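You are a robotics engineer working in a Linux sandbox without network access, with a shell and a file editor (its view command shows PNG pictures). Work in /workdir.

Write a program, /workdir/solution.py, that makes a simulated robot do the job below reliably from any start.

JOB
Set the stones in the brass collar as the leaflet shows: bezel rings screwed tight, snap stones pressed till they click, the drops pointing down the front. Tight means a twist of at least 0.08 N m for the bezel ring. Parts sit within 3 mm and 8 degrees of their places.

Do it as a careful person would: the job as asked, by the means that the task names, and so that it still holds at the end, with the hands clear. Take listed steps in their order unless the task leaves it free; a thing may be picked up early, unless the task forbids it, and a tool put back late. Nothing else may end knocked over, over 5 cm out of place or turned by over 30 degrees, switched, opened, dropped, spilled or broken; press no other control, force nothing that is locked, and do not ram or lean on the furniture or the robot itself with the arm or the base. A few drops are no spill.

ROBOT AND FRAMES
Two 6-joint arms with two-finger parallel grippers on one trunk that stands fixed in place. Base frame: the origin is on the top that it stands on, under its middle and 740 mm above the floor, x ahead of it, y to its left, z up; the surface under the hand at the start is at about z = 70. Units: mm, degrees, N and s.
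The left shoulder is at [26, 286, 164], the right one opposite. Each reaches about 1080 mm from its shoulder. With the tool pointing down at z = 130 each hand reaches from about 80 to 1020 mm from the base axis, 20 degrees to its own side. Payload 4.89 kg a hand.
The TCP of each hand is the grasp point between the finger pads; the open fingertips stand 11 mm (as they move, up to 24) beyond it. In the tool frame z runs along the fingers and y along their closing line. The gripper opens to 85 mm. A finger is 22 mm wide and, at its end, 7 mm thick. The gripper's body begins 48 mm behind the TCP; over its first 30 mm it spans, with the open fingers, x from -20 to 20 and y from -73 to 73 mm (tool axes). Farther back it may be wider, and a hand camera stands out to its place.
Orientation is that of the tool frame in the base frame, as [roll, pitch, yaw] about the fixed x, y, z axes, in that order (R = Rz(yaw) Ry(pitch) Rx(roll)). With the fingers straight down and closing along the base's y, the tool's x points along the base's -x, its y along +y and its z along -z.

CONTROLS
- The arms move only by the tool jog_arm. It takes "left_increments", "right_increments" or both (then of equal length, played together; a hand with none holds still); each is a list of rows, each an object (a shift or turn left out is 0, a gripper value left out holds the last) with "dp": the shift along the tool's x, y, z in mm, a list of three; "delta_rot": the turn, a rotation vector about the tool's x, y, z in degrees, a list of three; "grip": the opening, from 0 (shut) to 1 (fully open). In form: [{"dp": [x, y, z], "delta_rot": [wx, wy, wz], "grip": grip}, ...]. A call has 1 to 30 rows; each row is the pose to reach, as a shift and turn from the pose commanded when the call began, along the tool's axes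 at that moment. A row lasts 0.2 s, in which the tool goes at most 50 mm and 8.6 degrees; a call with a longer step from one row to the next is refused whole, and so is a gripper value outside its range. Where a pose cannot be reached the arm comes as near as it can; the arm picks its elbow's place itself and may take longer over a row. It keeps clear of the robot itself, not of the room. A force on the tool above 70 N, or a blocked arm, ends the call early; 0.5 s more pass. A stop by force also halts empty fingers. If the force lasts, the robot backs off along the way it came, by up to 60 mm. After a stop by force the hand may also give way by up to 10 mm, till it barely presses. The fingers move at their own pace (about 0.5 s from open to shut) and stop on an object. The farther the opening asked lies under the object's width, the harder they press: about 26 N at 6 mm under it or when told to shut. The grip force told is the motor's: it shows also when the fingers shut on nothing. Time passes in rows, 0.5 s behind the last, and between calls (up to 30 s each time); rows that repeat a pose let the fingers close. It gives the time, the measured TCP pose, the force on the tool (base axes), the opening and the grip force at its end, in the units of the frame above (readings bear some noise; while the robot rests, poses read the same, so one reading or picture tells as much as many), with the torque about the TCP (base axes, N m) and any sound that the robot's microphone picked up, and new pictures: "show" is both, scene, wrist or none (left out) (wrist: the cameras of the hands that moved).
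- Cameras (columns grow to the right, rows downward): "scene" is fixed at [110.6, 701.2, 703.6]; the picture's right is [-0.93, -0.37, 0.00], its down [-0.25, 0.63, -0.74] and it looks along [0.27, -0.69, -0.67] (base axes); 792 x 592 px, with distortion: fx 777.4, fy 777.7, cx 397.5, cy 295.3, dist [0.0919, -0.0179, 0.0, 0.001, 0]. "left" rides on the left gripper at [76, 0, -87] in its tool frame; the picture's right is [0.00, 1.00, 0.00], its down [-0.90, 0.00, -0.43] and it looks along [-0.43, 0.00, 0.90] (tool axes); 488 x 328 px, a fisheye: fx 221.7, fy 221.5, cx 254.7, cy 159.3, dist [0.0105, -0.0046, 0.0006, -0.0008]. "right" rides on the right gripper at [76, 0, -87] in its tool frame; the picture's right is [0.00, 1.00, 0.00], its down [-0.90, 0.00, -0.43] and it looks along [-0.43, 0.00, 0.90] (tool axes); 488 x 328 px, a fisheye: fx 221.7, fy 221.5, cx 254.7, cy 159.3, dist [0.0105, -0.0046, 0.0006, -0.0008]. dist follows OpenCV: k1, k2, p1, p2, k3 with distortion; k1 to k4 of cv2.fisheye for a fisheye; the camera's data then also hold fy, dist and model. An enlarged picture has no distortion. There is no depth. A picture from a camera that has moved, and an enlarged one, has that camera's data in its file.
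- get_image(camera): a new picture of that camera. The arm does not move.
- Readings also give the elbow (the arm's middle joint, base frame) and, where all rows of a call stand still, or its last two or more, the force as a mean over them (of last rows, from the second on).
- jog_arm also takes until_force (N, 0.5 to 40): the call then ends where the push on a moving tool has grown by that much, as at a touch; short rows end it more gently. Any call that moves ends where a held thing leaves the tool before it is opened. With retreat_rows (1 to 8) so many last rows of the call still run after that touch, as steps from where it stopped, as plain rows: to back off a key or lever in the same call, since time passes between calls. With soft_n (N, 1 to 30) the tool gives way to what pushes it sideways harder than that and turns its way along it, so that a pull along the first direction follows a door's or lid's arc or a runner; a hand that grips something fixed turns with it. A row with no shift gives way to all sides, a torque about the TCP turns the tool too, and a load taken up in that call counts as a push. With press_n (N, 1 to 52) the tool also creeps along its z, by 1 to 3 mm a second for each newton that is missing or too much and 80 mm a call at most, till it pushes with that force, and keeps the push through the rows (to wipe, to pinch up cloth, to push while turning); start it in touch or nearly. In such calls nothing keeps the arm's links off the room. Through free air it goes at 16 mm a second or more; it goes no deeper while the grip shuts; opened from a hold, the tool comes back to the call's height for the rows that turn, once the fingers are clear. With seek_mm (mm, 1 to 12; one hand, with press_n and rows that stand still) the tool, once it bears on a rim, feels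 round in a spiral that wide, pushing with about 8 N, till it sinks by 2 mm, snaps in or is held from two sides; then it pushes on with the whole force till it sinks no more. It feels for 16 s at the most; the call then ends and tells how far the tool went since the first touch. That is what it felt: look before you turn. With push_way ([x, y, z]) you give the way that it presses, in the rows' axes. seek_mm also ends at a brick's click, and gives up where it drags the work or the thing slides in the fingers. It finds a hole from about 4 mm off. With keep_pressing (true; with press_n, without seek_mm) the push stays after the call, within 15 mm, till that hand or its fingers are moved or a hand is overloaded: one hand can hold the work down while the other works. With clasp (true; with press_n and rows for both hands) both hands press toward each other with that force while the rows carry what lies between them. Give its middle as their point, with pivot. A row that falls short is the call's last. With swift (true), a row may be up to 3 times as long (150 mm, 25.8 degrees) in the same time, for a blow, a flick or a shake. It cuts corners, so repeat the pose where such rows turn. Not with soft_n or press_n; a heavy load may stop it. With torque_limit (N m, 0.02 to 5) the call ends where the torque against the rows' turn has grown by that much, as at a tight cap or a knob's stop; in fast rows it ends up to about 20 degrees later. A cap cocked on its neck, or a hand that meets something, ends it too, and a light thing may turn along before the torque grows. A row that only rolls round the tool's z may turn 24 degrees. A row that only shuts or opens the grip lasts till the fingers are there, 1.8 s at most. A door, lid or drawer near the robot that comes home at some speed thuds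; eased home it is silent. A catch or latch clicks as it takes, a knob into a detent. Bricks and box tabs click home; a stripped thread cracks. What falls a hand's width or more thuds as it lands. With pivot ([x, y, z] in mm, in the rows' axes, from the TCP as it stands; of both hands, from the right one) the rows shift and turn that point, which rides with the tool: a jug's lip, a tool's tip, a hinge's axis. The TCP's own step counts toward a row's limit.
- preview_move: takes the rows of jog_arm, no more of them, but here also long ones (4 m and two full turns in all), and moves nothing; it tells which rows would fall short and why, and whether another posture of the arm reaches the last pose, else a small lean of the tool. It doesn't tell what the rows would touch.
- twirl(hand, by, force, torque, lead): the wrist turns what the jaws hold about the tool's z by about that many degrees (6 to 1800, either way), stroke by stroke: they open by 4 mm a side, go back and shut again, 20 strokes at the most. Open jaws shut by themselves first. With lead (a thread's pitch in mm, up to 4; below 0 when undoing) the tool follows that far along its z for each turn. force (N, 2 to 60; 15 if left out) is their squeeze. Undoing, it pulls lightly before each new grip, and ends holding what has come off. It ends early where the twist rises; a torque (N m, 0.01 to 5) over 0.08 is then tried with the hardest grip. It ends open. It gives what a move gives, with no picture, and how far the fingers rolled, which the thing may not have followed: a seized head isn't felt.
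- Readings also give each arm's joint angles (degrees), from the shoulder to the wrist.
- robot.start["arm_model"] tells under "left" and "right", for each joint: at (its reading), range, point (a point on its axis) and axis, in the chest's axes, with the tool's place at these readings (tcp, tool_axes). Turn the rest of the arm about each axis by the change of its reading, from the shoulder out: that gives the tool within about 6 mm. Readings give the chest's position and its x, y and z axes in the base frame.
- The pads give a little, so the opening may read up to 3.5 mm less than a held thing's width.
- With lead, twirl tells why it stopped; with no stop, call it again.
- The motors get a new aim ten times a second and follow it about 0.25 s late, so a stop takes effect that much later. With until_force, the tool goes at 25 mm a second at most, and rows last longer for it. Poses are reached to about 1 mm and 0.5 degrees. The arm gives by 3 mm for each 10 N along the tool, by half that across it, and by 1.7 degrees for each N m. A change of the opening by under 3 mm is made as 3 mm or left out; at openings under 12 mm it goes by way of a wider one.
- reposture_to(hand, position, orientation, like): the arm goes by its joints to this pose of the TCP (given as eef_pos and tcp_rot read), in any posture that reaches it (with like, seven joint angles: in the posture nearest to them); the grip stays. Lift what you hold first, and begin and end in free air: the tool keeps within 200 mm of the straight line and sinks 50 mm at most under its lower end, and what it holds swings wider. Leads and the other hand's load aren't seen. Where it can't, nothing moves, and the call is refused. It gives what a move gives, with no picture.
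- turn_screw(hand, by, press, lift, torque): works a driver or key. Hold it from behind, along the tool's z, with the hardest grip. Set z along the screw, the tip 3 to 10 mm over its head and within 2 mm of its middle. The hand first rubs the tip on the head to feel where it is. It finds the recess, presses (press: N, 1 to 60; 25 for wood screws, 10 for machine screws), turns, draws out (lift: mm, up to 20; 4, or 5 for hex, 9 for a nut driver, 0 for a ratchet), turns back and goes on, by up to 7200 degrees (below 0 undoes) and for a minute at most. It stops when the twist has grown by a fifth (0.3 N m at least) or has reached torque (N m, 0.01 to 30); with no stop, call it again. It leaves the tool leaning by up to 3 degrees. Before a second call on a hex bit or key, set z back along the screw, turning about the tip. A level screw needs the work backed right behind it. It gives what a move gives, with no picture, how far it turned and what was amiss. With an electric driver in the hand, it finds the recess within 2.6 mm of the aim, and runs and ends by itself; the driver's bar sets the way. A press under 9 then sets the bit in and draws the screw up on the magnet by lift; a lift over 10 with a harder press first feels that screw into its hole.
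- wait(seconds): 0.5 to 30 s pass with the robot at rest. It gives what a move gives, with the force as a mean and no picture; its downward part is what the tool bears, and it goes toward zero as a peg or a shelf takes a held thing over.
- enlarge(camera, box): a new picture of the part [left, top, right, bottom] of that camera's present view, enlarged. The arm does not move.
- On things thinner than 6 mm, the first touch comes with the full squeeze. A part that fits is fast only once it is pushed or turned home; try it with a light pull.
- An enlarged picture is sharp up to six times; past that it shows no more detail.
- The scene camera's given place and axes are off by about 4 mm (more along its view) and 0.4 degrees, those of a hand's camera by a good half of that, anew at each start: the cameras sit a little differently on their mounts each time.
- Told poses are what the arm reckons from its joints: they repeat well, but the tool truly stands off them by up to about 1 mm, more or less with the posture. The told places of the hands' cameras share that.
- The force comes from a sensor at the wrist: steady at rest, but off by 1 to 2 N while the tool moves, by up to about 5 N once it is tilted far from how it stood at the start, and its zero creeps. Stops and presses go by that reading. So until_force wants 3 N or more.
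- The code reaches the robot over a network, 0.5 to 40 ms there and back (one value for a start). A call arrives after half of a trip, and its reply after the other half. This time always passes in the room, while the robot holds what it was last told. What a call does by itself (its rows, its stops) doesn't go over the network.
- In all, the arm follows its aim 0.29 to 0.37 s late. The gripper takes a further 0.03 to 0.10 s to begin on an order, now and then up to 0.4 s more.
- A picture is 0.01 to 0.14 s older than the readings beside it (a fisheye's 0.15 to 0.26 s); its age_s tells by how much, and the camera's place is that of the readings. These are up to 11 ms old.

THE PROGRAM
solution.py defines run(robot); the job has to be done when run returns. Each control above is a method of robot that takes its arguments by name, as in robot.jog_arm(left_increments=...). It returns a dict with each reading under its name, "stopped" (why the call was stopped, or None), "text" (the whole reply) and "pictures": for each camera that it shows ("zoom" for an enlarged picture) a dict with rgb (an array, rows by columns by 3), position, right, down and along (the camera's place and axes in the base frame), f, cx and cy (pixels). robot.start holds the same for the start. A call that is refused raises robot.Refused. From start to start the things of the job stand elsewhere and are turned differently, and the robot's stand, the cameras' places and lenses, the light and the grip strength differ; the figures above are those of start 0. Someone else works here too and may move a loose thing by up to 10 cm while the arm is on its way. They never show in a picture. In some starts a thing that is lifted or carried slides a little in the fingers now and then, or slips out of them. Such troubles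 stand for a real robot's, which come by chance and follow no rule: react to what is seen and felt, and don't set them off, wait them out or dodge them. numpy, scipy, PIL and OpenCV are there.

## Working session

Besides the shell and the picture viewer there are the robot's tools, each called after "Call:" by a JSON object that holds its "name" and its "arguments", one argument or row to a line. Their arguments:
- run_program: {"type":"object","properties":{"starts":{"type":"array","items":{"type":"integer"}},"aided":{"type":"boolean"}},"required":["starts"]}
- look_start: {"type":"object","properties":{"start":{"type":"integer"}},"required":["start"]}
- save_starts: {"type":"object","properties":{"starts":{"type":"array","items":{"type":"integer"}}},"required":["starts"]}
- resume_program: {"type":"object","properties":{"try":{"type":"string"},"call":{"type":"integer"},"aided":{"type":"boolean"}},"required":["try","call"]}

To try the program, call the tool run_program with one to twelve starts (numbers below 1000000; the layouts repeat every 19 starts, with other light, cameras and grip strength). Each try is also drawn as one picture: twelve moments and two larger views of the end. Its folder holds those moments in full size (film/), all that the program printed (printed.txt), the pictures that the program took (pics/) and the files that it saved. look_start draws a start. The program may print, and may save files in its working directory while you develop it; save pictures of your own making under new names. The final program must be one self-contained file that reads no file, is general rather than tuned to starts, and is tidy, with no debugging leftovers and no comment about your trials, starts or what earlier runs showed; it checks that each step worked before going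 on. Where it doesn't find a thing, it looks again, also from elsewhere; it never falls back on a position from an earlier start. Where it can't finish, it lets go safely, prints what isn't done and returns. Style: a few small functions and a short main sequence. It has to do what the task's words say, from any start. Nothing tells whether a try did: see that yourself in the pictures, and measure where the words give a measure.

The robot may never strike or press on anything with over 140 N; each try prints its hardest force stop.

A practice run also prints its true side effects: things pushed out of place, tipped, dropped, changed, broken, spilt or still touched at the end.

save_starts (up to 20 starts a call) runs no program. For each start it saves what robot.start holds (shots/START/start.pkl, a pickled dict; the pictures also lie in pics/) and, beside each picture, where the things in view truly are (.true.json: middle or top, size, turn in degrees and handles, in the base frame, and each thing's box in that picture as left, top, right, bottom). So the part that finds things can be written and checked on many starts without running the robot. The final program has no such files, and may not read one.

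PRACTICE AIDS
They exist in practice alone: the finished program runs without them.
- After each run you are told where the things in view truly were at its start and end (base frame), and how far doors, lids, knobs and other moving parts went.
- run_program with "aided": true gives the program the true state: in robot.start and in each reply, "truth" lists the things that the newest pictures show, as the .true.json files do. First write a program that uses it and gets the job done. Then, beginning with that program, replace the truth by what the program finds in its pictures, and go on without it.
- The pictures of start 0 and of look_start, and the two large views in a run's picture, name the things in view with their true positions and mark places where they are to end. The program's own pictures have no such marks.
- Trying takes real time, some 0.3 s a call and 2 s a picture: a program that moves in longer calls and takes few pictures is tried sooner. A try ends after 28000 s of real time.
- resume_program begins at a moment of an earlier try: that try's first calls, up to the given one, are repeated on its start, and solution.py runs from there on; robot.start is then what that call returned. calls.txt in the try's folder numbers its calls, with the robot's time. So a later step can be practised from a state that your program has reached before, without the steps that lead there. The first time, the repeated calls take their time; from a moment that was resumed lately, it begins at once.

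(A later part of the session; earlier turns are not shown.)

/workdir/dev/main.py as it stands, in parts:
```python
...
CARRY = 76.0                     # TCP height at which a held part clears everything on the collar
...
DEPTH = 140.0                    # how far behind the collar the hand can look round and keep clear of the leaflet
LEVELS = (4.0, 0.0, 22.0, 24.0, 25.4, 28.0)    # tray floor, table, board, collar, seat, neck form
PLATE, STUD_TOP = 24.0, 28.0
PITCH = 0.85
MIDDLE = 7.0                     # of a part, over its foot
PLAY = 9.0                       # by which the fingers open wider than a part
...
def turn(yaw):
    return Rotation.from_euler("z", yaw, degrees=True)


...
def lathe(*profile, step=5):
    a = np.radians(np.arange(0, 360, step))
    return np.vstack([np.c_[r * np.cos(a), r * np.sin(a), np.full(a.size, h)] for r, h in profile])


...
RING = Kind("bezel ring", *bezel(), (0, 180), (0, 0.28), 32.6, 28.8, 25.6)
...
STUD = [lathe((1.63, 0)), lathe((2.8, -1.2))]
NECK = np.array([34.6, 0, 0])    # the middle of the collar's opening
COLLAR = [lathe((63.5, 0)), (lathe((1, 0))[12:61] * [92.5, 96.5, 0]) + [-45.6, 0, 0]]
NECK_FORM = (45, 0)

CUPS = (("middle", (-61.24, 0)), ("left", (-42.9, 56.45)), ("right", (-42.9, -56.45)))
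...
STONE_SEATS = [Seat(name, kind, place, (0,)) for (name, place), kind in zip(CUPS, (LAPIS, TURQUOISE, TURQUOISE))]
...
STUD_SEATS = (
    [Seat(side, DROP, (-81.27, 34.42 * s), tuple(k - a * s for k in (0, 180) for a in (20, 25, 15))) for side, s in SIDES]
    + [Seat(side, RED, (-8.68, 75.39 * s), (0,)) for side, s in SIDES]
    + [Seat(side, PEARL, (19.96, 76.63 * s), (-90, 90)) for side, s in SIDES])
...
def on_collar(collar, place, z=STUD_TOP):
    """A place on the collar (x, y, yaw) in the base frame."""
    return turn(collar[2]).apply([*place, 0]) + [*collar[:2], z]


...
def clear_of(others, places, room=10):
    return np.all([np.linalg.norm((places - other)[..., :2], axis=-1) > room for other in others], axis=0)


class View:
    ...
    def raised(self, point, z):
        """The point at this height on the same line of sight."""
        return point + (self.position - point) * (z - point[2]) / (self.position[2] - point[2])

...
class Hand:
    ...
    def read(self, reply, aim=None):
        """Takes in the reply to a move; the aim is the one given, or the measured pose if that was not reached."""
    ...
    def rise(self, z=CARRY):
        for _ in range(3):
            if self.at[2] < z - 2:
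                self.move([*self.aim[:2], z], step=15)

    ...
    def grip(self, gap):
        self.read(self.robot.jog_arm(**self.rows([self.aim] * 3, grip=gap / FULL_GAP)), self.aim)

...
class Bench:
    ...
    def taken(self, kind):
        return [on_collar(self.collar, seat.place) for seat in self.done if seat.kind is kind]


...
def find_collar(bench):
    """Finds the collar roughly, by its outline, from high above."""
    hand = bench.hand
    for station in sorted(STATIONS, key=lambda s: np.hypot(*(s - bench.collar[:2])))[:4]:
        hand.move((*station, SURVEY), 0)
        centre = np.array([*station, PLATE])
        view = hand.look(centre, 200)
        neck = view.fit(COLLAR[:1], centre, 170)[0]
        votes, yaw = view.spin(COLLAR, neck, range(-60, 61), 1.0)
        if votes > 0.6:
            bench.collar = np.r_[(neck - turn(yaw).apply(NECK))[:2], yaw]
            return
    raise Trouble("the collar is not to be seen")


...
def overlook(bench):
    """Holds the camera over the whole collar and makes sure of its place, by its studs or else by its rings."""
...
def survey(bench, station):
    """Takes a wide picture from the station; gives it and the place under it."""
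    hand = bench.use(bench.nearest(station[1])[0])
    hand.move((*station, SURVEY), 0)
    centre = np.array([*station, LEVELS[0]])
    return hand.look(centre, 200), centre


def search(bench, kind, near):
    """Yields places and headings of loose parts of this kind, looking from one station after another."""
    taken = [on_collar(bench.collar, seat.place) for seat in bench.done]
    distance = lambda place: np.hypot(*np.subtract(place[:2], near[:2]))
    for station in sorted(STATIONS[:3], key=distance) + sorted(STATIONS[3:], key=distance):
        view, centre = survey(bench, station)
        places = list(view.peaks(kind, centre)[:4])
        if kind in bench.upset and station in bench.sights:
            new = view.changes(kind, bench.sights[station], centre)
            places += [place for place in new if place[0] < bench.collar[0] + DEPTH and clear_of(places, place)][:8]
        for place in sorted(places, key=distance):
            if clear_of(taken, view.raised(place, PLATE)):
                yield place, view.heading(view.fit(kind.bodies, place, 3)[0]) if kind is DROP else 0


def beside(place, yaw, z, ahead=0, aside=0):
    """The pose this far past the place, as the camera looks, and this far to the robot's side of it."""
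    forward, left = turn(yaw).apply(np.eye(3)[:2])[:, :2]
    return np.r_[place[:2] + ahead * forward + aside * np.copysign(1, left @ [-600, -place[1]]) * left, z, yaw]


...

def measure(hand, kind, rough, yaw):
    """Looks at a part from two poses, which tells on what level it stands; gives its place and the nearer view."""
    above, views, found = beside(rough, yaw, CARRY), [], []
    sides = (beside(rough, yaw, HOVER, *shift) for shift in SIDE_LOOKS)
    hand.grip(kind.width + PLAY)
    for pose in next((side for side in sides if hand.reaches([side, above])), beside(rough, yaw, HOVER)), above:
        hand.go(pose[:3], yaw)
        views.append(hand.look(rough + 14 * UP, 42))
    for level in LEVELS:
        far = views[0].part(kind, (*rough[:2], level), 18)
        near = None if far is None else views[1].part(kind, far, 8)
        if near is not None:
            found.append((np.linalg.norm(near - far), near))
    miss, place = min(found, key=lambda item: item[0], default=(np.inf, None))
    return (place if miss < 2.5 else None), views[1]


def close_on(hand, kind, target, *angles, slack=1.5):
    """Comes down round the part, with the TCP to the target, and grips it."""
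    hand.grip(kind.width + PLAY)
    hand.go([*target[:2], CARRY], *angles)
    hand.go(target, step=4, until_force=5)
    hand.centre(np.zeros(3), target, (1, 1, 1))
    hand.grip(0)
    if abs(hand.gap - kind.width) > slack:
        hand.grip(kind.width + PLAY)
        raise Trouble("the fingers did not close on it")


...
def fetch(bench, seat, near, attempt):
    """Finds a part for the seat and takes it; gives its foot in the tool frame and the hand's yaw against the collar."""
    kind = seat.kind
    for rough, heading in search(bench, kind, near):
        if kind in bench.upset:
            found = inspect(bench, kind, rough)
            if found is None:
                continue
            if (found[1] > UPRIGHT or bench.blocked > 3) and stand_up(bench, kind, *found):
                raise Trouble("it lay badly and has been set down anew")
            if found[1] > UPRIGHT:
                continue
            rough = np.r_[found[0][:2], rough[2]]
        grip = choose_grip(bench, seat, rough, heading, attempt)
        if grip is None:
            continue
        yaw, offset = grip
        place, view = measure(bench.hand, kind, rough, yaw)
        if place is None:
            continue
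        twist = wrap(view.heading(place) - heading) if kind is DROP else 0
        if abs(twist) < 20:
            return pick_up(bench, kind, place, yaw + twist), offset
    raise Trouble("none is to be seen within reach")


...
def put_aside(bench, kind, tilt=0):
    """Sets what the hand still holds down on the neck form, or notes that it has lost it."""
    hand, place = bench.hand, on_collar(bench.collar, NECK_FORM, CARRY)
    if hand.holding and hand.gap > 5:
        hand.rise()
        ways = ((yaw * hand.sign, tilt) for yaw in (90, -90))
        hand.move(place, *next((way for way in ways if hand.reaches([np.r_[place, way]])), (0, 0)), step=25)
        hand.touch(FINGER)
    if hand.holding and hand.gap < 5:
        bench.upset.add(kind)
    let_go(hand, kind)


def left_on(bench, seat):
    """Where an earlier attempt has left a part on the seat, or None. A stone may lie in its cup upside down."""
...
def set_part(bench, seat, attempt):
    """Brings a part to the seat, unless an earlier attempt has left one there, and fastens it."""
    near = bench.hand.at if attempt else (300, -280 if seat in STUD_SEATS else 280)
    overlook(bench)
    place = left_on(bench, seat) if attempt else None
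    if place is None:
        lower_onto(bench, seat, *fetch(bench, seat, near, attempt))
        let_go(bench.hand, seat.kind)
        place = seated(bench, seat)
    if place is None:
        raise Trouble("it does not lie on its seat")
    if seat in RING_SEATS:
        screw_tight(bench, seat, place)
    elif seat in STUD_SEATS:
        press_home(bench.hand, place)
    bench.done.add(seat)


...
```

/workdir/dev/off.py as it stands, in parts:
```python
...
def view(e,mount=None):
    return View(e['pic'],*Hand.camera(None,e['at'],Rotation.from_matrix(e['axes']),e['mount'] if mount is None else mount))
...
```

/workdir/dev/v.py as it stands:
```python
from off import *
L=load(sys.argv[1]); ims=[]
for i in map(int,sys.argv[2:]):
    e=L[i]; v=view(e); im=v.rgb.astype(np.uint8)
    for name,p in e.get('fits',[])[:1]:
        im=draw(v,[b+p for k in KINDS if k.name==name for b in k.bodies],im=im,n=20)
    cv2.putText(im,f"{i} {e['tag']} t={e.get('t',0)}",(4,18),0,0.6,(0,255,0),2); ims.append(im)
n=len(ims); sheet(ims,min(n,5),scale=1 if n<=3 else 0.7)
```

Call:
{"name": "run_program", "arguments": {
  "starts": [166,182,169,170,171,172],
  "aided": true
}}

```text
start 166: the program ran to its end; ended at 2099 s after 1418 calls; force stops 0; side effects: none; picture: runs/032_start166/film.png
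truly, at the start (base frame, mm): turquoise stone middle [203.0, 213.0, 12.0], turned -107.0 degrees; lapis stone middle [285.0, 292.0, 12.0], turned -107.0 degrees; turquoise stone middle [218.0, 261.0, 12.0], turned -107.0 degrees; bezel ring middle [340.0, 280.0, 11.0], turned -107.0 degrees; bezel ring middle [324.0, 228.0, 11.0], turned -107.0 degrees; bezel ring middle [307.0, 175.0, 11.0], turned -107.0 degrees; pink drop snap stone middle [232.0, -264.0, 10.0], turned -120.0 degrees; pink drop snap stone middle [207.0, -307.0, 10.0], turned -120.0 degrees; red snap stone middle [186.0, -353.0, 10.0], turned -120.0 degrees; red snap stone middle [309.0, -308.0, 10.0], turned -120.0 degrees; pearl snap stone middle [284.0, -351.0, 10.0], turned -120.0 degrees; pearl snap stone middle [259.0, -395.0, 10.0], turned -120.0 degrees; leaflet middle [642.0, -50.0, 203.0], turned -90.0 degrees; amethyst stone middle [255.0, 197.0, 12.0], turned -107.0 degrees; stone tray middle [270.0, 245.0, 5.0], turned -107.0 degrees
truly, at the end (base frame, mm): turquoise stone middle [267.0, -104.0, 32.0], turned -61.0 degrees; lapis stone middle [252.0, -47.0, 32.0], turned 177.0 degrees; turquoise stone middle [273.0, 8.0, 32.0], turned -115.0 degrees; bezel ring middle [252.0, -47.0, 31.0], turned 70.0 degrees; bezel ring middle [267.0, -104.0, 31.0], turned 168.0 degrees; bezel ring middle [273.0, 8.0, 31.0], turned -108.0 degrees; pink drop snap stone middle [232.0, -264.0, 10.0], turned -120.0 degrees; pink drop snap stone middle [207.0, -307.0, 10.0], turned -120.0 degrees; red snap stone middle [186.0, -353.0, 10.0], turned -120.0 degrees; red snap stone middle [309.0, -308.0, 10.0], turned -120.0 degrees; pearl snap stone middle [284.0, -351.0, 10.0], turned -120.0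 degrees; pearl snap stone middle [259.0, -395.0, 10.0], turned -120.0 degrees
136 middle lapis stone: DROPPED at [266.6  128.2   73.01] tilt 60
185 middle lapis stone: stopped in row 14 (left hand): the force on the to
232 middle lapis stone: stopped in row 14 (left hand): the force on the to
345 left turquoise stone: DROPPED at [254.6   69.22  81.06] tilt 70
978 left turquoise stone: it lay badly and has been set down anew
1041 left turquoise stone: it lay badly and has been set down anew
1205 right turquoise stone: DROPPED at [226.58 111.63  74.79] tilt 50
1324 middle bezel ring: DROPPED at [267.84  21.99  83.71] tilt 30
1400 middle bezel ring: it has slid in the fingers
1669 left bezel ring: DROPPED at [307.1  162.92  83.42] tilt 70
1889 right bezel ring: stopped in row 13 (left hand): the force on the tool
1956 right bezel ring: DROPPED at [300.92  79.36  76.99] tilt 0
sim 2099 s, real 2061 s, 205 pictures

start 182: the program ran to its end; ended at 1831 s after 1311 calls; force stops 0; side effects: none; picture: runs/032_start182/film.png
truly, at the start (base frame, mm): turquoise stone middle [152.0, 134.0, 12.0], turned -103.0 degrees; lapis stone middle [228.0, 219.0, 12.0], turned -103.0 degrees; turquoise stone middle [164.0, 183.0, 12.0], turned -103.0 degrees; bezel ring middle [284.0, 211.0, 11.0], turned -103.0 degrees; bezel ring middle [272.0, 158.0, 11.0], turned -103.0 degrees; bezel ring middle [259.0, 104.0, 11.0], turned -103.0 degrees; pink drop snap stone middle [218.0, -319.0, 10.0], turned -102.0 degrees; pink drop snap stone middle [208.0, -367.0, 10.0], turned -102.0 degrees; red snap stone middle [201.0, -417.0, 10.0], turned -102.0 degrees; red snap stone middle [305.0, -337.0, 10.0], turned -102.0 degrees; pearl snap stone middle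 [295.0, -386.0, 10.0], turned -102.0 degrees; pearl snap stone middle [284.0, -435.0, 10.0], turned -102.0 degrees; leaflet middle [542.0, -100.0, 203.0], turned -90.0 degrees; leaflet middle [773.0, -100.0, 203.0], turned 90.0 degrees; amethyst stone middle [206.0, 121.0, 12.0], turned -103.0 degrees; stone tray middle [217.0, 170.0, 5.0], turned -103.0 degrees
truly, at the end (base frame, mm): turquoise stone middle [167.0, -44.0, 32.0], turned -103.0 degrees; lapis stone middle [149.0, -101.0, 32.0], turned -105.0 degrees; turquoise stone middle [58.0, 0.0, 7.0], turned -59.0 degrees; bezel ring middle [284.0, 211.0, 11.0], turned -103.0 degrees; bezel ring middle [272.0, 158.0, 11.0], turned -103.0 degrees; bezel ring middle [259.0, 104.0, 11.0], turned -103.0 degrees; pink drop snap stone middle [218.0, -319.0, 10.0], turned -102.0 degrees; pink drop snap stone middle [208.0, -367.0, 10.0], turned -102.0 degrees; red snap stone middle [201.0, -417.0, 10.0], turned -102.0 degrees; red snap stone middle [305.0, -337.0, 10.0], turned -102.0 degrees; pearl snap stone middle [295.0, -386.0, 10.0], turned -102.0 degrees; pearl snap stone middle [284.0, -435.0, 10.0], turned -102.0 degrees
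134 middle lapis stone: DROPPED at [212.93 159.6   83.29] tilt 0
239 left turquoise stone: DROPPED at [165.75  16.33  72.21] tilt 30
424 right turquoise stone: none is to be seen within reach
527 right turquoise stone: none is to be seen within reach
644 right turquoise stone: none is to be seen within reach
744 right turquoise stone: none is to be seen within reach
862 right turquoise stone: none is to be seen within reach
965 right turquoise stone: none is to be seen within reach
1081 right turquoise stone: none is to be seen within reach
1181 right turquoise stone: none is to be seen within reach
1296 right turquoise stone: none is to be seen within reach
1395 right turquoise stone: none is to be seen within reach
1509 right turquoise stone: none is to be seen within reach
1608 right turquoise stone: none is to be seen within reach
1722 right turquoise stone: none is to be seen within reach
1823 right turquoise stone: none is to be seen within reach
1827 Stopped: giving up on the right turquoise stone
1831 Not done: right turquoise stone
1831 Not done: middle bezel ring
1831 Not done: left bezel ring
1831 Not done: right bezel ring
sim 1831 s, real 1812 s, 299 pictures

start 169: the program ran to its end; ended at 1720 s after 1222 calls; force stops 0; side effects: none; picture: runs/032_start169/film.png
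truly, at the start (base frame, mm): turquoise stone middle [192.0, 260.0, 12.0], turned -99.0 degrees; lapis stone middle [261.0, 351.0, 12.0], turned -99.0 degrees; turquoise stone middle [199.0, 309.0, 12.0], turned -99.0 degrees; bezel ring middle [317.0, 347.0, 11.0], turned -99.0 degrees; bezel ring middle [309.0, 293.0, 11.0], turned -99.0 degrees; bezel ring middle [301.0, 239.0, 11.0], turned -99.0 degrees; pink drop snap stone middle [157.0, -143.0, 10.0], turned -115.0 degrees; pink drop snap stone middle [136.0, -189.0, 10.0], turned -115.0 degrees; red snap stone middle [119.0, -235.0, 10.0], turned -115.0 degrees; red snap stone middle [238.0, -180.0, 10.0], turned -115.0 degrees; pearl snap stone middle [217.0, -226.0, 10.0], turned -115.0 degrees; pearl snap stone middle [196.0, -271.0, 10.0], turned -115.0 degrees; leaflet middle [638.0, 59.0, 203.0], turned -91.0 degrees; leaflet middle [873.0, 50.0, 203.0], turned 90.0 degrees; brass collar middle [310.0, 50.0, 25.0], turned -90.0 degrees
truly, at the end (base frame, mm): turquoise stone middle [269.0, 108.0, 32.0], turned -113.0 degrees; lapis stone middle [250.0, 52.0, 32.0], turned -170.0 degrees; turquoise stone middle [267.0, -5.0, 32.0], turned -69.0 degrees; bezel ring middle [266.0, -5.0, 31.0], turned 136.0 degrees; bezel ring middle [250.0, 52.0, 31.0], turned 63.0 degrees; bezel ring middle [269.0, 108.0, 31.0], turned -88.0 degrees; pink drop snap stone middle [157.0, -143.0, 10.0], turned -115.0 degrees; pink drop snap stone middle [136.0, -189.0, 10.0], turned -115.0 degrees; red snap stone middle [119.0, -235.0, 10.0], turned -115.0 degrees; red snap stone middle [238.0, -180.0, 10.0], turned -115.0 degrees; pearl snap stone middle [217.0, -226.0, 10.0], turned -115.0 degrees; pearl snap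 stone middle [196.0, -271.0, 10.0], turned -115.0 degrees
204 middle lapis stone: DROPPED at [252.05 128.17  78.73] tilt 70
299 middle lapis stone: it lay badly and has been set down anew
451 left turquoise stone: DROPPED at [214.37 214.55  72.3 ] tilt 50
516 left turquoise stone: it lay badly and has been set down anew
656 right turquoise stone: DROPPED at [263.99 125.49  83.33] tilt 70
720 right turquoise stone: it lay badly and has been set down anew
780 right turquoise stone: it lay badly and has been set down anew
842 right turquoise stone: it lay badly and has been set down anew
946 middle bezel ring: DROPPED at [257.38  86.19  74.96] tilt 0
1008 middle bezel ring: it has slid in the fingers
1280 left bezel ring: DROPPED at [284.01 169.35  80.13] tilt 60
1552 right bezel ring: DROPPED at [304.06 258.23  81.41] tilt 50
sim 1720 s, real 1847 s, 235 pictures

start 170: the program ran to its end; ended at 2045 s after 1328 calls; force stops 0; side effects: none; picture: runs/032_start170/film.png
truly, at the start (base frame, mm): turquoise stone middle [348.0, 153.0, 12.0], turned -81.0 degrees; lapis stone middle [386.0, 260.0, 12.0], turned -81.0 degrees; turquoise stone middle [340.0, 202.0, 12.0], turned -81.0 degrees; bezel ring middle [440.0, 275.0, 11.0], turned -81.0 degrees; bezel ring middle [449.0, 220.0, 11.0], turned -81.0 degrees; bezel ring middle [458.0, 166.0, 11.0], turned -81.0 degrees; pink drop snap stone middle [203.0, -295.0, 10.0], turned -77.0 degrees; pink drop snap stone middle [214.0, -343.0, 10.0], turned -77.0 degrees; red snap stone middle [229.0, -391.0, 10.0], turned -77.0 degrees; red snap stone middle [290.0, -275.0, 10.0], turned -77.0 degrees; pearl snap stone middle [301.0, -324.0, 10.0], turned -77.0 degrees; pearl snap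 stone middle [312.0, -372.0, 10.0], turned -77.0 degrees; leaflet middle [642.0, -50.0, 203.0], turned -90.0 degrees; amethyst stone middle [402.0, 162.0, 12.0], turned -81.0 degrees; stone tray middle [394.0, 211.0, 5.0], turned -81.0 degrees; jade stone middle [332.0, 252.0, 12.0], turned -81.0 degrees
truly, at the end (base frame, mm): turquoise stone middle [271.0, 7.0, 32.0], turned -77.0 degrees; lapis stone middle [251.0, -49.0, 32.0], turned -133.0 degrees; turquoise stone middle [267.0, -106.0, 32.0], turned -80.0 degrees; bezel ring middle [251.0, -49.0, 31.0], turned -2.0 degrees; bezel ring middle [267.0, -106.0, 31.0], turned 43.0 degrees; bezel ring middle [271.0, 7.0, 31.0], turned -82.0 degrees; pink drop snap stone middle [203.0, -295.0, 10.0], turned -77.0 degrees; pink drop snap stone middle [214.0, -343.0, 10.0], turned -77.0 degrees; red snap stone middle [229.0, -391.0, 10.0], turned -77.0 degrees; red snap stone middle [290.0, -275.0, 10.0], turned -77.0 degrees; pearl snap stone middle [301.0, -324.0, 10.0], turned -77.0 degrees; pearl snap stone middle [312.0, -372.0, 10.0], turned -77.0 degrees
126 middle lapis stone: DROPPED at [304.66  75.72  75.94] tilt 0
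226 left turquoise stone: DROPPED at [270.86  15.43  75.4 ] tilt 30
284 left turquoise stone: it lay badly and has been set down anew
349 left turquoise stone: it lay badly and has been set down anew
552 right turquoise stone: DROPPED at [333.83 -58.4   83.54] tilt 60
675 middle bezel ring: DROPPED at [277.2   -1.92  82.64] tilt 70
747 middle bezel ring: it lay badly and has been set down anew
832 middle bezel ring: it lay badly and has been set down anew
1182 left bezel ring: DROPPED at [307.13  51.43  82.45] tilt 60
1250 left bezel ring: it lay badly and has been set down anew
1793 right bezel ring: it lay badly and has been set down anew
1879 right bezel ring: DROPPED at [337.33 -73.04  82.41] tilt 0
sim 2045 s, real 2150 s, 254 pictures

start 171: the program ran to its end; ended at 2003 s after 1460 calls; force stops 0; side effects: collar bezel1 is still touched; picture: runs/032_start171/film.png
truly, at the start (base frame, mm): turquoise stone middle [271.0, 191.0, 12.0], turned -109.0 degrees; lapis stone middle [356.0, 268.0, 12.0], turned -109.0 degrees; turquoise stone middle [287.0, 239.0, 12.0], turned -109.0 degrees; bezel ring middle [410.0, 254.0, 11.0], turned -109.0 degrees; bezel ring middle [392.0, 202.0, 11.0], turned -109.0 degrees; bezel ring middle [374.0, 150.0, 11.0], turned -109.0 degrees; pink drop snap stone middle [205.0, -303.0, 10.0], turned -77.0 degrees; pink drop snap stone middle [216.0, -352.0, 10.0], turned -77.0 degrees; red snap stone middle [231.0, -400.0, 10.0], turned -77.0 degrees; red snap stone middle [291.0, -283.0, 10.0], turned -77.0 degrees; pearl snap stone middle [302.0, -332.0, 10.0], turned -77.0 degrees; pearl snap stone middle [313.0, -381.0, 10.0], turned -77.0 degrees; leaflet middle [638.0, -45.0, 203.0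], turned -89.0 degrees; stone tray middle [339.0, 220.0, 5.0], turned -109.0 degrees; amethyst stone middle [323.0, 173.0, 12.0], turned -109.0 degrees; jade stone middle [304.0, 286.0, 12.0], turned -109.0 degrees
truly, at the end (base frame, mm): turquoise stone middle [288.0, -154.0, 38.0], turned 96.0 degrees; lapis stone middle [274.0, -96.0, 38.0], turned 156.0 degrees; turquoise stone middle [298.0, -40.0, 37.0], turned -80.0 degrees; bezel ring middle [275.0, -96.0, 37.0], turned 89.0 degrees; bezel ring middle [131.0, 189.0, 565.0], turned -131.0 degrees; bezel ring middle [359.0, -59.0, 35.0], turned -13.0 degrees; pink drop snap stone middle [205.0, -303.0, 10.0], turned -77.0 degrees; pink drop snap stone middle [216.0, -352.0, 10.0], turned -77.0 degrees; red snap stone middle [231.0, -400.0, 10.0], turned -77.0 degrees; red snap stone middle [291.0, -283.0, 10.0], turned -77.0 degrees; pearl snap stone middle [302.0, -332.0, 10.0], turned -77.0 degrees; pearl snap stone middle [313.0, -381.0, 10.0], turned -77.0 degrees
144 middle lapis stone: DROPPED at [273.18  22.21  78.6 ] tilt 30
213 middle lapis stone: it lay badly and has been set down anew
283 middle lapis stone: it lay badly and has been set down anew
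364 middle lapis stone: it lay badly and has been set down anew
441 middle lapis stone: it lay badly and has been set down anew
576 left turquoise stone: DROPPED at [278.39 143.94  79.79] tilt 60
636 left turquoise stone: it lay badly and has been set down anew
705 left turquoise stone: it lay badly and has been set down anew
864 right turquoise stone: DROPPED at [268.08 -42.32  73.94] tilt 0
933 right turquoise stone: it lay badly and has been set down anew
1015 right turquoise stone: it lay badly and has been set down anew
1094 right turquoise stone: it lay badly and has been set down anew
1229 middle bezel ring: DROPPED at [266.22 -15.55  75.33] tilt 60
1459 left bezel ring: DROPPED at [301.75  57.    73.38] tilt 0
1517 left bezel ring: it has slid in the fingers
1641 left bezel ring: it does not lie on its seat
1734 left bezel ring: it does not go into its seat
1825 left turquoise stone: it lay badly and has been set down anew
1846 left turquoise stone: the collar is not to be seen
1865 left turquoise stone: the collar is not to be seen
1884 left turquoise stone: the collar is not to be seen
1902 left turquoise stone: the collar is not to be seen
1921 left turquoise stone: the collar is not to be seen
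1940 left turquoise stone: the collar is not to be seen
1958 left turquoise stone: the collar is not to be seen
1977 left turquoise stone: the collar is not to be seen
1996 left turquoise stone: the collar is not to be seen
1998 Stopped: giving up on the left turquoise stone
2003 Not done: left turquoise stone
2003 Not done: left bezel ring
2003 Not done: right bezel ring
sim 2003 s, real 2090 s, 286 pictures

start 172: the program ran to its end; ended at 2749 s after 1814 calls; force stops 0; side effects: none; picture: runs/032_start172/film.png
truly, at the start (base frame, mm): turquoise stone middle [169.0, 170.0, 12.0], turned -93.0 degrees; lapis stone middle [230.0, 267.0, 12.0], turned -93.0 degrees; turquoise stone middle [172.0, 220.0, 12.0], turned -93.0 degrees; bezel ring middle [286.0, 269.0, 11.0], turned -93.0 degrees; bezel ring middle [283.0, 214.0, 11.0], turned -93.0 degrees; bezel ring middle [279.0, 159.0, 11.0], turned -93.0 degrees; pink drop snap stone middle [241.0, -244.0, 10.0], turned -90.0 degrees; pink drop snap stone middle [240.0, -294.0, 10.0], turned -90.0 degrees; red snap stone middle [244.0, -344.0, 10.0], turned -90.0 degrees; red snap stone middle [329.0, -244.0, 10.0], turned -90.0 degrees; pearl snap stone middle [329.0, -294.0, 10.0], turned -90.0 degrees; pearl snap stone middle [329.0, -344.0, 10.0], turned -90.0 degrees; leaflet middle [632.0, -59.0, 203.0], turned -90.0 degrees; setting tray middle [284.0, -294.0, 5.0], turned -90.0 degrees; brass collar middle [310.0, -50.0, 25.0], turned -90.0 degrees; leaflet middle [873.0, -50.0, 203.0], turned 90.0 degrees
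truly, at the end (base frame, mm): turquoise stone middle [266.0, -105.0, 32.0], turned -101.0 degrees; lapis stone middle [250.0, -48.0, 32.0], turned 166.0 degrees; turquoise stone middle [270.0, 8.0, 32.0], turned -151.0 degrees; bezel ring middle [266.0, -105.0, 31.0], turned 115.0 degrees; bezel ring middle [271.0, 8.0, 31.0], turned -11.0 degrees; bezel ring middle [250.0, -48.0, 31.0], turned -35.0 degrees; pink drop snap stone middle [241.0, -244.0, 10.0], turned -90.0 degrees; pink drop snap stone middle [240.0, -294.0, 10.0], turned -90.0 degrees; red snap stone middle [244.0, -344.0, 10.0], turned -90.0 degrees; red snap stone middle [329.0, -244.0, 10.0], turned -90.0 degrees; pearl snap stone middle [329.0, -294.0, 10.0], turned -90.0 degrees; pearl snap stone middle [329.0, -344.0, 10.0], turned -90.0 degrees
150 middle lapis stone: DROPPED at [231.11 260.53  83.76] tilt 70
214 middle lapis stone: it lay badly and has been set down anew
356 left turquoise stone: DROPPED at [201.84 154.29  76.82] tilt 60
574 left turquoise stone: it lay badly and has been set down anew
728 right turquoise stone: DROPPED at [216.17  31.02  72.7 ] tilt 70
793 right turquoise stone: it lay badly and has been set down anew
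864 right turquoise stone: it lay badly and has been set down anew
1004 middle bezel ring: DROPPED at [260.84  51.19  74.74] tilt 50
1558 middle bezel ring: stopped in row 12 (left hand): the force on the too
1792 left bezel ring: DROPPED at [287.75 168.57  79.17] tilt 0
2347 right bezel ring: it lay badly and has been set down anew
2416 right bezel ring: it lay badly and has been set down anew
2502 right bezel ring: DROPPED at [332.39 -74.65  83.55] tilt 30
2580 right bezel ring: it lay badly and has been set down anew
sim 2748 s, real 2508 s, 233 pictures
```

```bash
cd /workdir/dev; awk '$1>1455 && $1<1850' ../runs/032_start171/trace.txt | grep -v -E " part #.* measure|peaks|changes|grip<meas" | sed 's/the commanded.*//; s/array//g; s/np.float64//g' | cut -c1-165 | grep -v "part #.*check_hold" | head -70
```

```text
1455.1    l grip<lower_onto<set_part<w [301.1  58.   73.1] yaw -129.9 gap 0.0 F [1.2, 0.3, -0.5]  off 1.2
1459.4 PRINT left bezel ring: DROPPED at [301.75  57.    73.38] tilt 0
1461.8    l grip<let_go<put_aside<fill_seats [301.1  58.   72.8] yaw -0.1 gap 40.0 F [0.0, 0.7, 0.3]  off 1.3
1465.6 locate (True, 'left', ([310.58, -50.19,  -4.24]), 170)
1465.6    part #171 seated bezel ring [272.54   8.74  25.6 ] d [ 0.56 -0.54] votes 0.39 col 0.00  NONE
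1482.7 lie ('bezel ring', [173, 174, 175, 176], 'votes 1.22', ([299. ,  59.5,  31.5]), ([-0.16,  0.12,  0.98]), 'tilt 12')
1482.7    TRUTH [300.  62.   4.] [('bezel ring', [299.0, 59.0, 32.0], 11)]
1482.7 choose_grip ('left', (np.int64(0), np.int64(0)))
1504.7 measure [297.48  60.34  24.  ]
1507.8    l grip<close_on<pick_up<w [299.4  59.3  76. ] yaw 0.0 gap 40.0 F [0.3, 0.3, -0.9]  off 0.4
1514.7    l grip<close_on<pick_up<w [297.3  60.5  52.6] yaw 0.0 gap 33.6 F [-0.1, 0.9, -1.0]  off 0.6
1515.9 pick_up [-0.18 -0.   28.6 ]
1517.4 locate (True, 'left', ([310.89, -50.15,  -4.16]), 179)
1517.4    part #180 seated turquoise stone [272.16   9.69  24.  ] d [-0.04  0.43] votes 0.84 col 1.00  
1517.4 PRINT left bezel ring: it has slid in the fingers
1530.7    l move<touch<touch<put_aside [356.5 -53.4  58.4] yaw 89.7 gap 33.6 F [0.0, 1.2, -0.1] stopped in row 3 (left hand): TOUCH 
1532.2    l grip<let_go<put_aside<fill_seats [356.5 -53.5  58.4] yaw 89.7 gap 39.6 F [-0.3, 1.0, -0.2]  off 0.1
1536.8 locate (True, 'left', ([310.52, -50.22,  -4.3 ]), 182)
1536.8    part #183 seated bezel ring [271.91   8.8   25.6 ] d [-0.06 -0.49] votes 0.39 col 0.08  NONE
1545.6    l move<park<use<inspect [297.2 278.6 330.3] yaw 0.4 gap 39.6 F [0.3, 0.0, -0.4]  off 3.1
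1564.2 lie ('bezel ring', [185, 186, 187, 188], 'votes 1.22', ([357.5, -50. ,  34.5]), ([-0.  , -0.02,  1.  ]), 'tilt 1')
1564.2    TRUTH [364. -52.   4.] [('bezel ring', [357.0, -50.0, 35.0], 0)]
1564.2 choose_grip ('right', (np.int64(0), np.int64(0)))
1587.7 measure [358.51 -50.68  25.4 ]
1590.9    r grip<close_on<pick_up<w [357.7 -50.8  75.7] yaw 0.0 gap 42.4 F [-0.1, 0.3, -0.5]  off 0.9
1601.1    r grip<close_on<pick_up<w [358.4 -50.3  54.7] yaw -0.1 gap 33.2 F [0.1, -0.2, -0.6]  off 0.8
1602.4 pick_up [-0.11 -0.   29.3 ]
1604.0 locate (True, 'right', ([310.9 , -50.27,  -4.41]), 191)
1604.0    part #192 seated turquoise stone [272.47   9.63  24.  ] d [0.   0.31] votes 0.84 col 1.00  
1604.0 check_hold (([-0.47, -0.39, 29.3 ]), np.int64(0))
1612.9    DEPTH bezel ring 23.3 xy [ 0.02 -0.15]
1615.4 locate (True, 'right', ([309.52, -50.64,  -3.69]), 194)
1615.4    part #195 seated turquoise stone [271.93   8.57  24.  ] d [1.6  0.11] votes 0.67 col 1.00  
1615.4 check_hold (([-0.16, -0.43, 29.3 ]), np.int64(0))
1623.3    r move<touch<touch<lower_onto [271.3   8.9  57.9] yaw -4.0 gap 32.0 F [0.4, -0.5, 0.0] stopped in row 6 (right hand): TOUCH 
1623.3    DEPTH bezel ring 28.6 xy [-0.08  0.39]
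1625.8 locate (True, 'right', ([309.65, -50.1 ,  -3.49]), 197)
1625.8    part #198 seated turquoise stone [270.29   8.97  24.  ] d [0.02 0.11] votes 0.83 col 1.00  
1625.8 check_hold (([-0.17, -0.3 , 29.3 ]), np.int64(0))
1638.3    r move<touch<touch<lower_onto [269.   10.   55.3] yaw -3.5 gap 32.0 F [-0.5, 0.0, -0.2] stopped in row 8 (right hand): TOUCH 
1638.3    DEPTH bezel ring 26.01 xy [0.11 0.4 ]
1639.8    r grip<let_go<set_part<w [269.1  10.   55.3] yaw -3.5 gap 39.6 F [-0.5, 0.0, -0.2]  off 0.1
1641.0    part #200 seated bezel ring [267.28  10.32  25.6 ] d [-2.99  1.46] votes 0.91 col 0.92  
1641.0 PRINT left bezel ring: it does not lie on its seat
1643.5    r grip<let_go<put_aside<fill_seats [269.1   9.8  76. ] yaw -3.5 gap 39.6 F [0.0, -0.2, -0.9]  off 0.2
1644.9 locate (True, 'right', ([309.43, -50.31,  -3.56]), 201)
1644.9    part #202 seated bezel ring [267.02  10.43  25.6 ] d [-3.1   1.74] votes 1.12 col 1.00  
1672.4 lie ('bezel ring', [204, 205, 206, 207], 'votes 0.97', ([374. , 150. ,  10.5]), ([-0.04,  0.01,  1.  ]), 'tilt 2')
1672.4    TRUTH [372. 150.   4.] [('bezel ring', [374.0, 150.0, 11.0], 0)]
1672.4 choose_grip ('left', (np.int64(0), np.int64(0)))
1694.8 measure [373.65 149.91   4.  ]
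1697.7    l grip<close_on<pick_up<w [373.6 149.5  76.3] yaw 0.0 gap 42.4 F [0.5, 0.6, -0.7]  off 0.7
1705.5    l grip<close_on<pick_up<w [373.8 150.1  32.6] yaw 0.0 gap 32.4 F [0.0, 0.8, -0.3]  off 0.4
1707.0 pick_up [ 0.15 -0.   28.6 ]
1709.3 locate (True, 'left', ([309.58, -50.28,  -3.26]), 210)
1709.3    part #211 seated turquoise stone [271.95  10.01  24.  ] d [1.99 1.49] votes 0.86 col 0.75  
1709.3 check_hold (([ 0.41,  0.01, 28.6 ]), np.int64(0))
1715.1    l move<lower_onto<lower_onto<set_part [270.4   8.3  69.4] yaw -3.6 gap 32.4 F [0.5, 0.8, 0.4] stopped in row 4 (left hand): TOUCH 
1717.5 locate (True, 'left', ([309.64, -49.99,  -3.32]), 213)
1717.5    part #214 seated turquoise stone [272.02  10.38  24.  ] d [1.94 1.53] votes 0.86 col 0.75  
1717.5 check_hold (([ 0.42, -0.05, 28.6 ]), np.int64(0))
1723.3    l move<lower_onto<lower_onto<set_part [271.6   8.9  69.3] yaw -3.1 gap 32.4 F [0.2, 0.9, -0.4] stopped in row 4 (left hand): TOUCH 
1725.7 locate (True, 'left', ([309.74, -50.13,  -3.28]), 216)
1725.7    part #217 seated turquoise stone [271.88  10.02  24.  ] d [1.74 1.34] votes 0.84 col 0.75  
1725.7 check_hold (([ 0.19,  0.04, 28.6 ]), np.int64(0))
1731.7    l move<lower_onto<lower_onto<set_part [269.8   8.3  65.9] yaw -3.1 gap 32.4 F [0.3, 0.6, -1.1] stopped in row 5 (left hand): TOUCH 
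1734.0 locate (True, 'left', ([312.82, -50.23,  -1.81]), 219)
1734.0    part #220 seated turquoise stone [273.74  12.41  24.  ] d [2.02 4.86] votes 0.51 col 0.54  
1734.0 PRINT left bezel ring: it does not go into its seat
1745.9    l move<touch<touch<put_aside [357.3 -51.4  54.3] yaw 89.8 gap 32.0 F [0.3, 0.6, 0.0] stopped in row 7 (left hand): TOUCH 
```

```bash
cd /workdir/dev; awk '$1>1745 && $1<1850' ../runs/032_start171/trace.txt | grep -v -E " part #.* measure|peaks|changes|grip<meas" | sed 's/the commanded.*//; s/array//g; s/np.float64//g' | cut -c1-165 | head -24; python v.py 032_start171 186 189 193 200 202 211 220 223 226 231
```

```text
1745.9    l move<touch<touch<put_aside [357.3 -51.4  54.3] yaw 89.8 gap 32.0 F [0.3, 0.6, 0.0] stopped in row 7 (left hand): TOUCH 
1747.4    l grip<let_go<put_aside<fill_seats [357.3 -51.4  54.2] yaw 89.8 gap 39.6 F [0.3, 0.3, -0.4]  off 0.1
1751.9 locate (True, 'left', ([312.42, -50.35,  -1.92]), 221)
1751.9    part #222 seated turquoise stone [271.33   7.25  24.  ] d [-0.1  -0.25] votes 0.57 col 0.96  
1764.1 lie ('turquoise stone', [223, 224, 225, 226], 'votes 0.86', ([271.83,   8.25,  31.5 ]), ([-0.16, -0.1 , -0.98]), 'tilt 169')
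1764.1    TRUTH [271.33   7.25  24.  ] [('turquoise stone', [272.0, 7.0, 32.0], 0), ('bezel ring', [272.0, 8.0, 33.0], 0)]
1790.5 lie ('turquoise stone', [228, 229, 230, 231], 'votes 0.84', ([271.5,   8. ,  31.5]), ([-0.17, -0.13, -0.98]), 'tilt 168')
1790.5    TRUTH [274.   8.   4.] [('turquoise stone', [272.0, 7.0, 32.0], 0), ('bezel ring', [272.0, 8.0, 33.0], 0)]
1803.2    l grip<close_on<stand_up<fetch [333.2 157.7 114.9] yaw 0.0 gap 31.6 F [0.0, 0.1, -0.8]  off 0.9
1811.8    l grip<close_on<stand_up<fetch [259.5   8.2  52.7] yaw 0.2 gap 32.4 F [0.4, 0.1, 2.1]  off 0.6
1822.7    l move<touch<touch<put_aside [356.8 -52.4  71. ] yaw 90.1 gap 32.0 F [-0.6, 1.5, -3.3] stopped in row 9 (left hand): TOUCH 
1824.0    l grip<let_go<put_aside<stand_up [356.8 -52.4  71. ] yaw 90.1 gap 32.0 F [-0.8, 1.5, -3.7]  off 0.0
1825.0 PRINT left turquoise stone: it lay badly and has been set down anew
1826.3    l grip<let_go<put_aside<fill_seats [356.9 -52.4  76.2] yaw 90.1 gap 32.0 F [-1.4, 1.4, -4.8]  off 0.2
1831.2 locate (False, 'left', ([312.42, -50.35,  -1.92]), 232)
1831.2    part #233 seated bezel ring [256.25 -51.96  25.6 ] d [ 5.04 -3.65] votes 0.13 col 0.00  NONE
1845.8 PRINT left turquoise stone: the collar is not to be seen
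1848.3    l grip<let_go<put_aside<fill_seats [379.4 139.5 330.3] yaw 0.0 gap 32.0 F [-0.2, -0.3, -1.1]  off 0.8
```

View /workdir/pics/a.png

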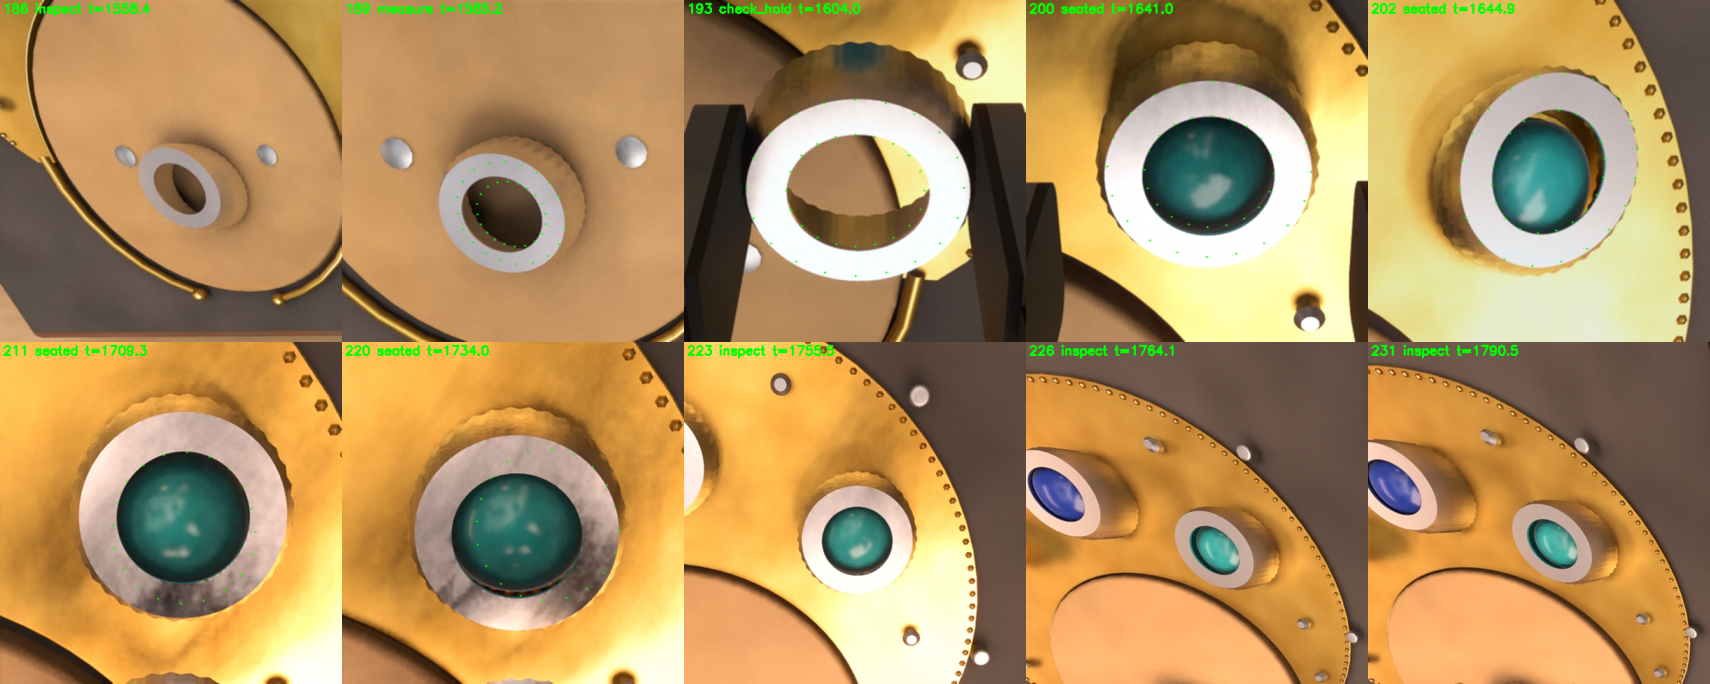

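```bash
cd /workdir/dev; python - <<'E'
s=open('main.py').read()
def rep(a,b):
    global s
    assert s.count(a)==1,(s.count(a),a)
    s=s.replace(a,b)
rep('''        return [on_collar(self.collar, seat.place) for seat in self.done if seat.kind is kind]
''','''        """The places of set parts, where no loose part of this kind is to be sought. A ring may lie over a stone."""
        return [on_collar(self.collar, seat.place) for seat in self.done if kind is not RING or seat not in STONE_SEATS]
''')
rep('''    taken = [on_collar(bench.collar, seat.place) for seat in bench.done]
''','')
rep('if clear_of(taken, view.raised(place, PLATE)):','if clear_of(bench.taken(kind), view.raised(place, PLATE)):')
rep('''LEVELS = (4.0, 0.0, 22.0, 24.0, 25.4, 28.0)    # tray floor, table, board, collar, seat, neck form
PLATE, STUD_TOP = 24.0, 28.0
''','''TABLE, TRAY, BOARD, PLATE, SEAT, FORM = LEVELS = (0.0, 4.0, 22.0, 24.0, 25.4, 28.0)    # on which a part may stand
STUD_TOP = 28.0
''')
rep('centre = np.array([*station, LEVELS[0]])','centre = np.array([*station, TRAY])')
rep('''def measure(hand, kind, rough, yaw):''','''def measure(bench, kind, rough, yaw):''')
rep('''    above, views, found = beside(rough, yaw, CARRY), [], []
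''','''    hand, above, views, found = bench.hand, beside(rough, yaw, CARRY), [], []
''')
rep('''        if near is not None:
            found.append''','''        if near is not None and clear_of([on_collar(bench.collar, NECK)], near, OPENING) != (level == FORM):
            found.append''')
rep('measure(bench.hand, kind, rough, yaw)','measure(bench, kind, rough, yaw)')
rep('''NECK = np.array([34.6, 0, 0])    # the middle of the collar's opening
COLLAR = [lathe((63.5, 0)),''','''NECK, OPENING = (34.6, 0), 63.5  # middle and radius of the collar's opening, which the neck form fills
COLLAR = [lathe((OPENING, 0)),''')
rep('turn(yaw).apply(NECK)','turn(yaw).apply([*NECK, 0])')
rep('NECK_FORM = (45, 0)\n','ASIDE = (45, 0)                  # a free place on the neck form\n')
rep('on_collar(bench.collar, NECK_FORM, CARRY)','on_collar(bench.collar, ASIDE, CARRY)')
rep('''    if abs(hand.gap - kind.width) > slack:
        hand.grip(kind.width + PLAY)
        raise''','''    if not -slack < hand.gap - kind.width < min(slack, 2.5):
        hand.grip(max(kind.width, hand.gap) + PLAY)
        hand.rise()
        raise''')
rep('''    near = bench.hand.at if attempt else (300, -280 if seat in STUD_SEATS else 280)
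    overlook(bench)
    place = left_on(bench, seat) if attempt else None
''','''    again = attempt > 0 or seat.kind in bench.upset
    near = bench.hand.at if again else (300, -280 if seat in STUD_SEATS else 280)
    overlook(bench)
    place = left_on(bench, seat) if again else None
''')
open('main.py','w').write(s)
E
python -c "import main"; sed -n '/^def measure/,/^def pick_up/p' main.py
cat > /tmp/cfg.py <<'E'
TILTS, SEED = (0, 0, 30, 50, 70), 2
class Pick:
    def __contains__(self, i): return i in self.seats
DROP_SEATS = Pick()
_prepare = prepare
def prepare(bench):
    r = random.Random(int(bench.hand.robot.start['left_eef_pos'][0] * 10) + SEED)
    DROP_SEATS.seats = [r.randrange(0, 3), r.randrange(3, 6), r.randrange(6, 12), r.randrange(6, 12)]
    _prepare(bench)
E
sed -i 's/_print(.%.0f. % NOW\[0\], \*a)/_print("%.0f" % NOW[0], " ".join(map(str, a))[:70])/' trace.py; cd ..; cat dev/main.py dev/trace.py dev/drop.py /tmp/cfg.py > solution.py
```

```text
def measure(bench, kind, rough, yaw):
    """Looks at a part from two poses, which tells on what level it stands; gives its place and the nearer view."""
    hand, above, views, found = bench.hand, beside(rough, yaw, CARRY), [], []
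    sides = (beside(rough, yaw, HOVER, *shift) for shift in SIDE_LOOKS)
    hand.grip(kind.width + PLAY)
    for pose in next((side for side in sides if hand.reaches([side, above])), beside(rough, yaw, HOVER)), above:
        hand.go(pose[:3], yaw)
        views.append(hand.look(rough + 14 * UP, 42))
    for level in LEVELS:
        far = views[0].part(kind, (*rough[:2], level), 18)
        near = None if far is None else views[1].part(kind, far, 8)
        if near is not None and clear_of([on_collar(bench.collar, NECK)], near, OPENING) != (level == FORM):
            found.append((np.linalg.norm(near - far), near))
    miss, place = min(found, key=lambda item: item[0], default=(np.inf, None))
    return (place if miss < 2.5 else None), views[1]


def close_on(hand, kind, target, *angles, slack=1.5):
    """Comes down round the part, with the TCP to the target, and grips it."""
    hand.grip(kind.width + PLAY)
    hand.go([*target[:2], CARRY], *angles)
    hand.go(target, step=4, until_force=5)
    hand.centre(np.zeros(3), target, (1, 1, 1))
    hand.grip(0)
    if not -slack < hand.gap - kind.width < min(slack, 2.5):
        hand.grip(max(kind.width, hand.gap) + PLAY)
        hand.rise()
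        raise Trouble("the fingers did not close on it")


def pick_up(bench, kind, place, yaw):
```

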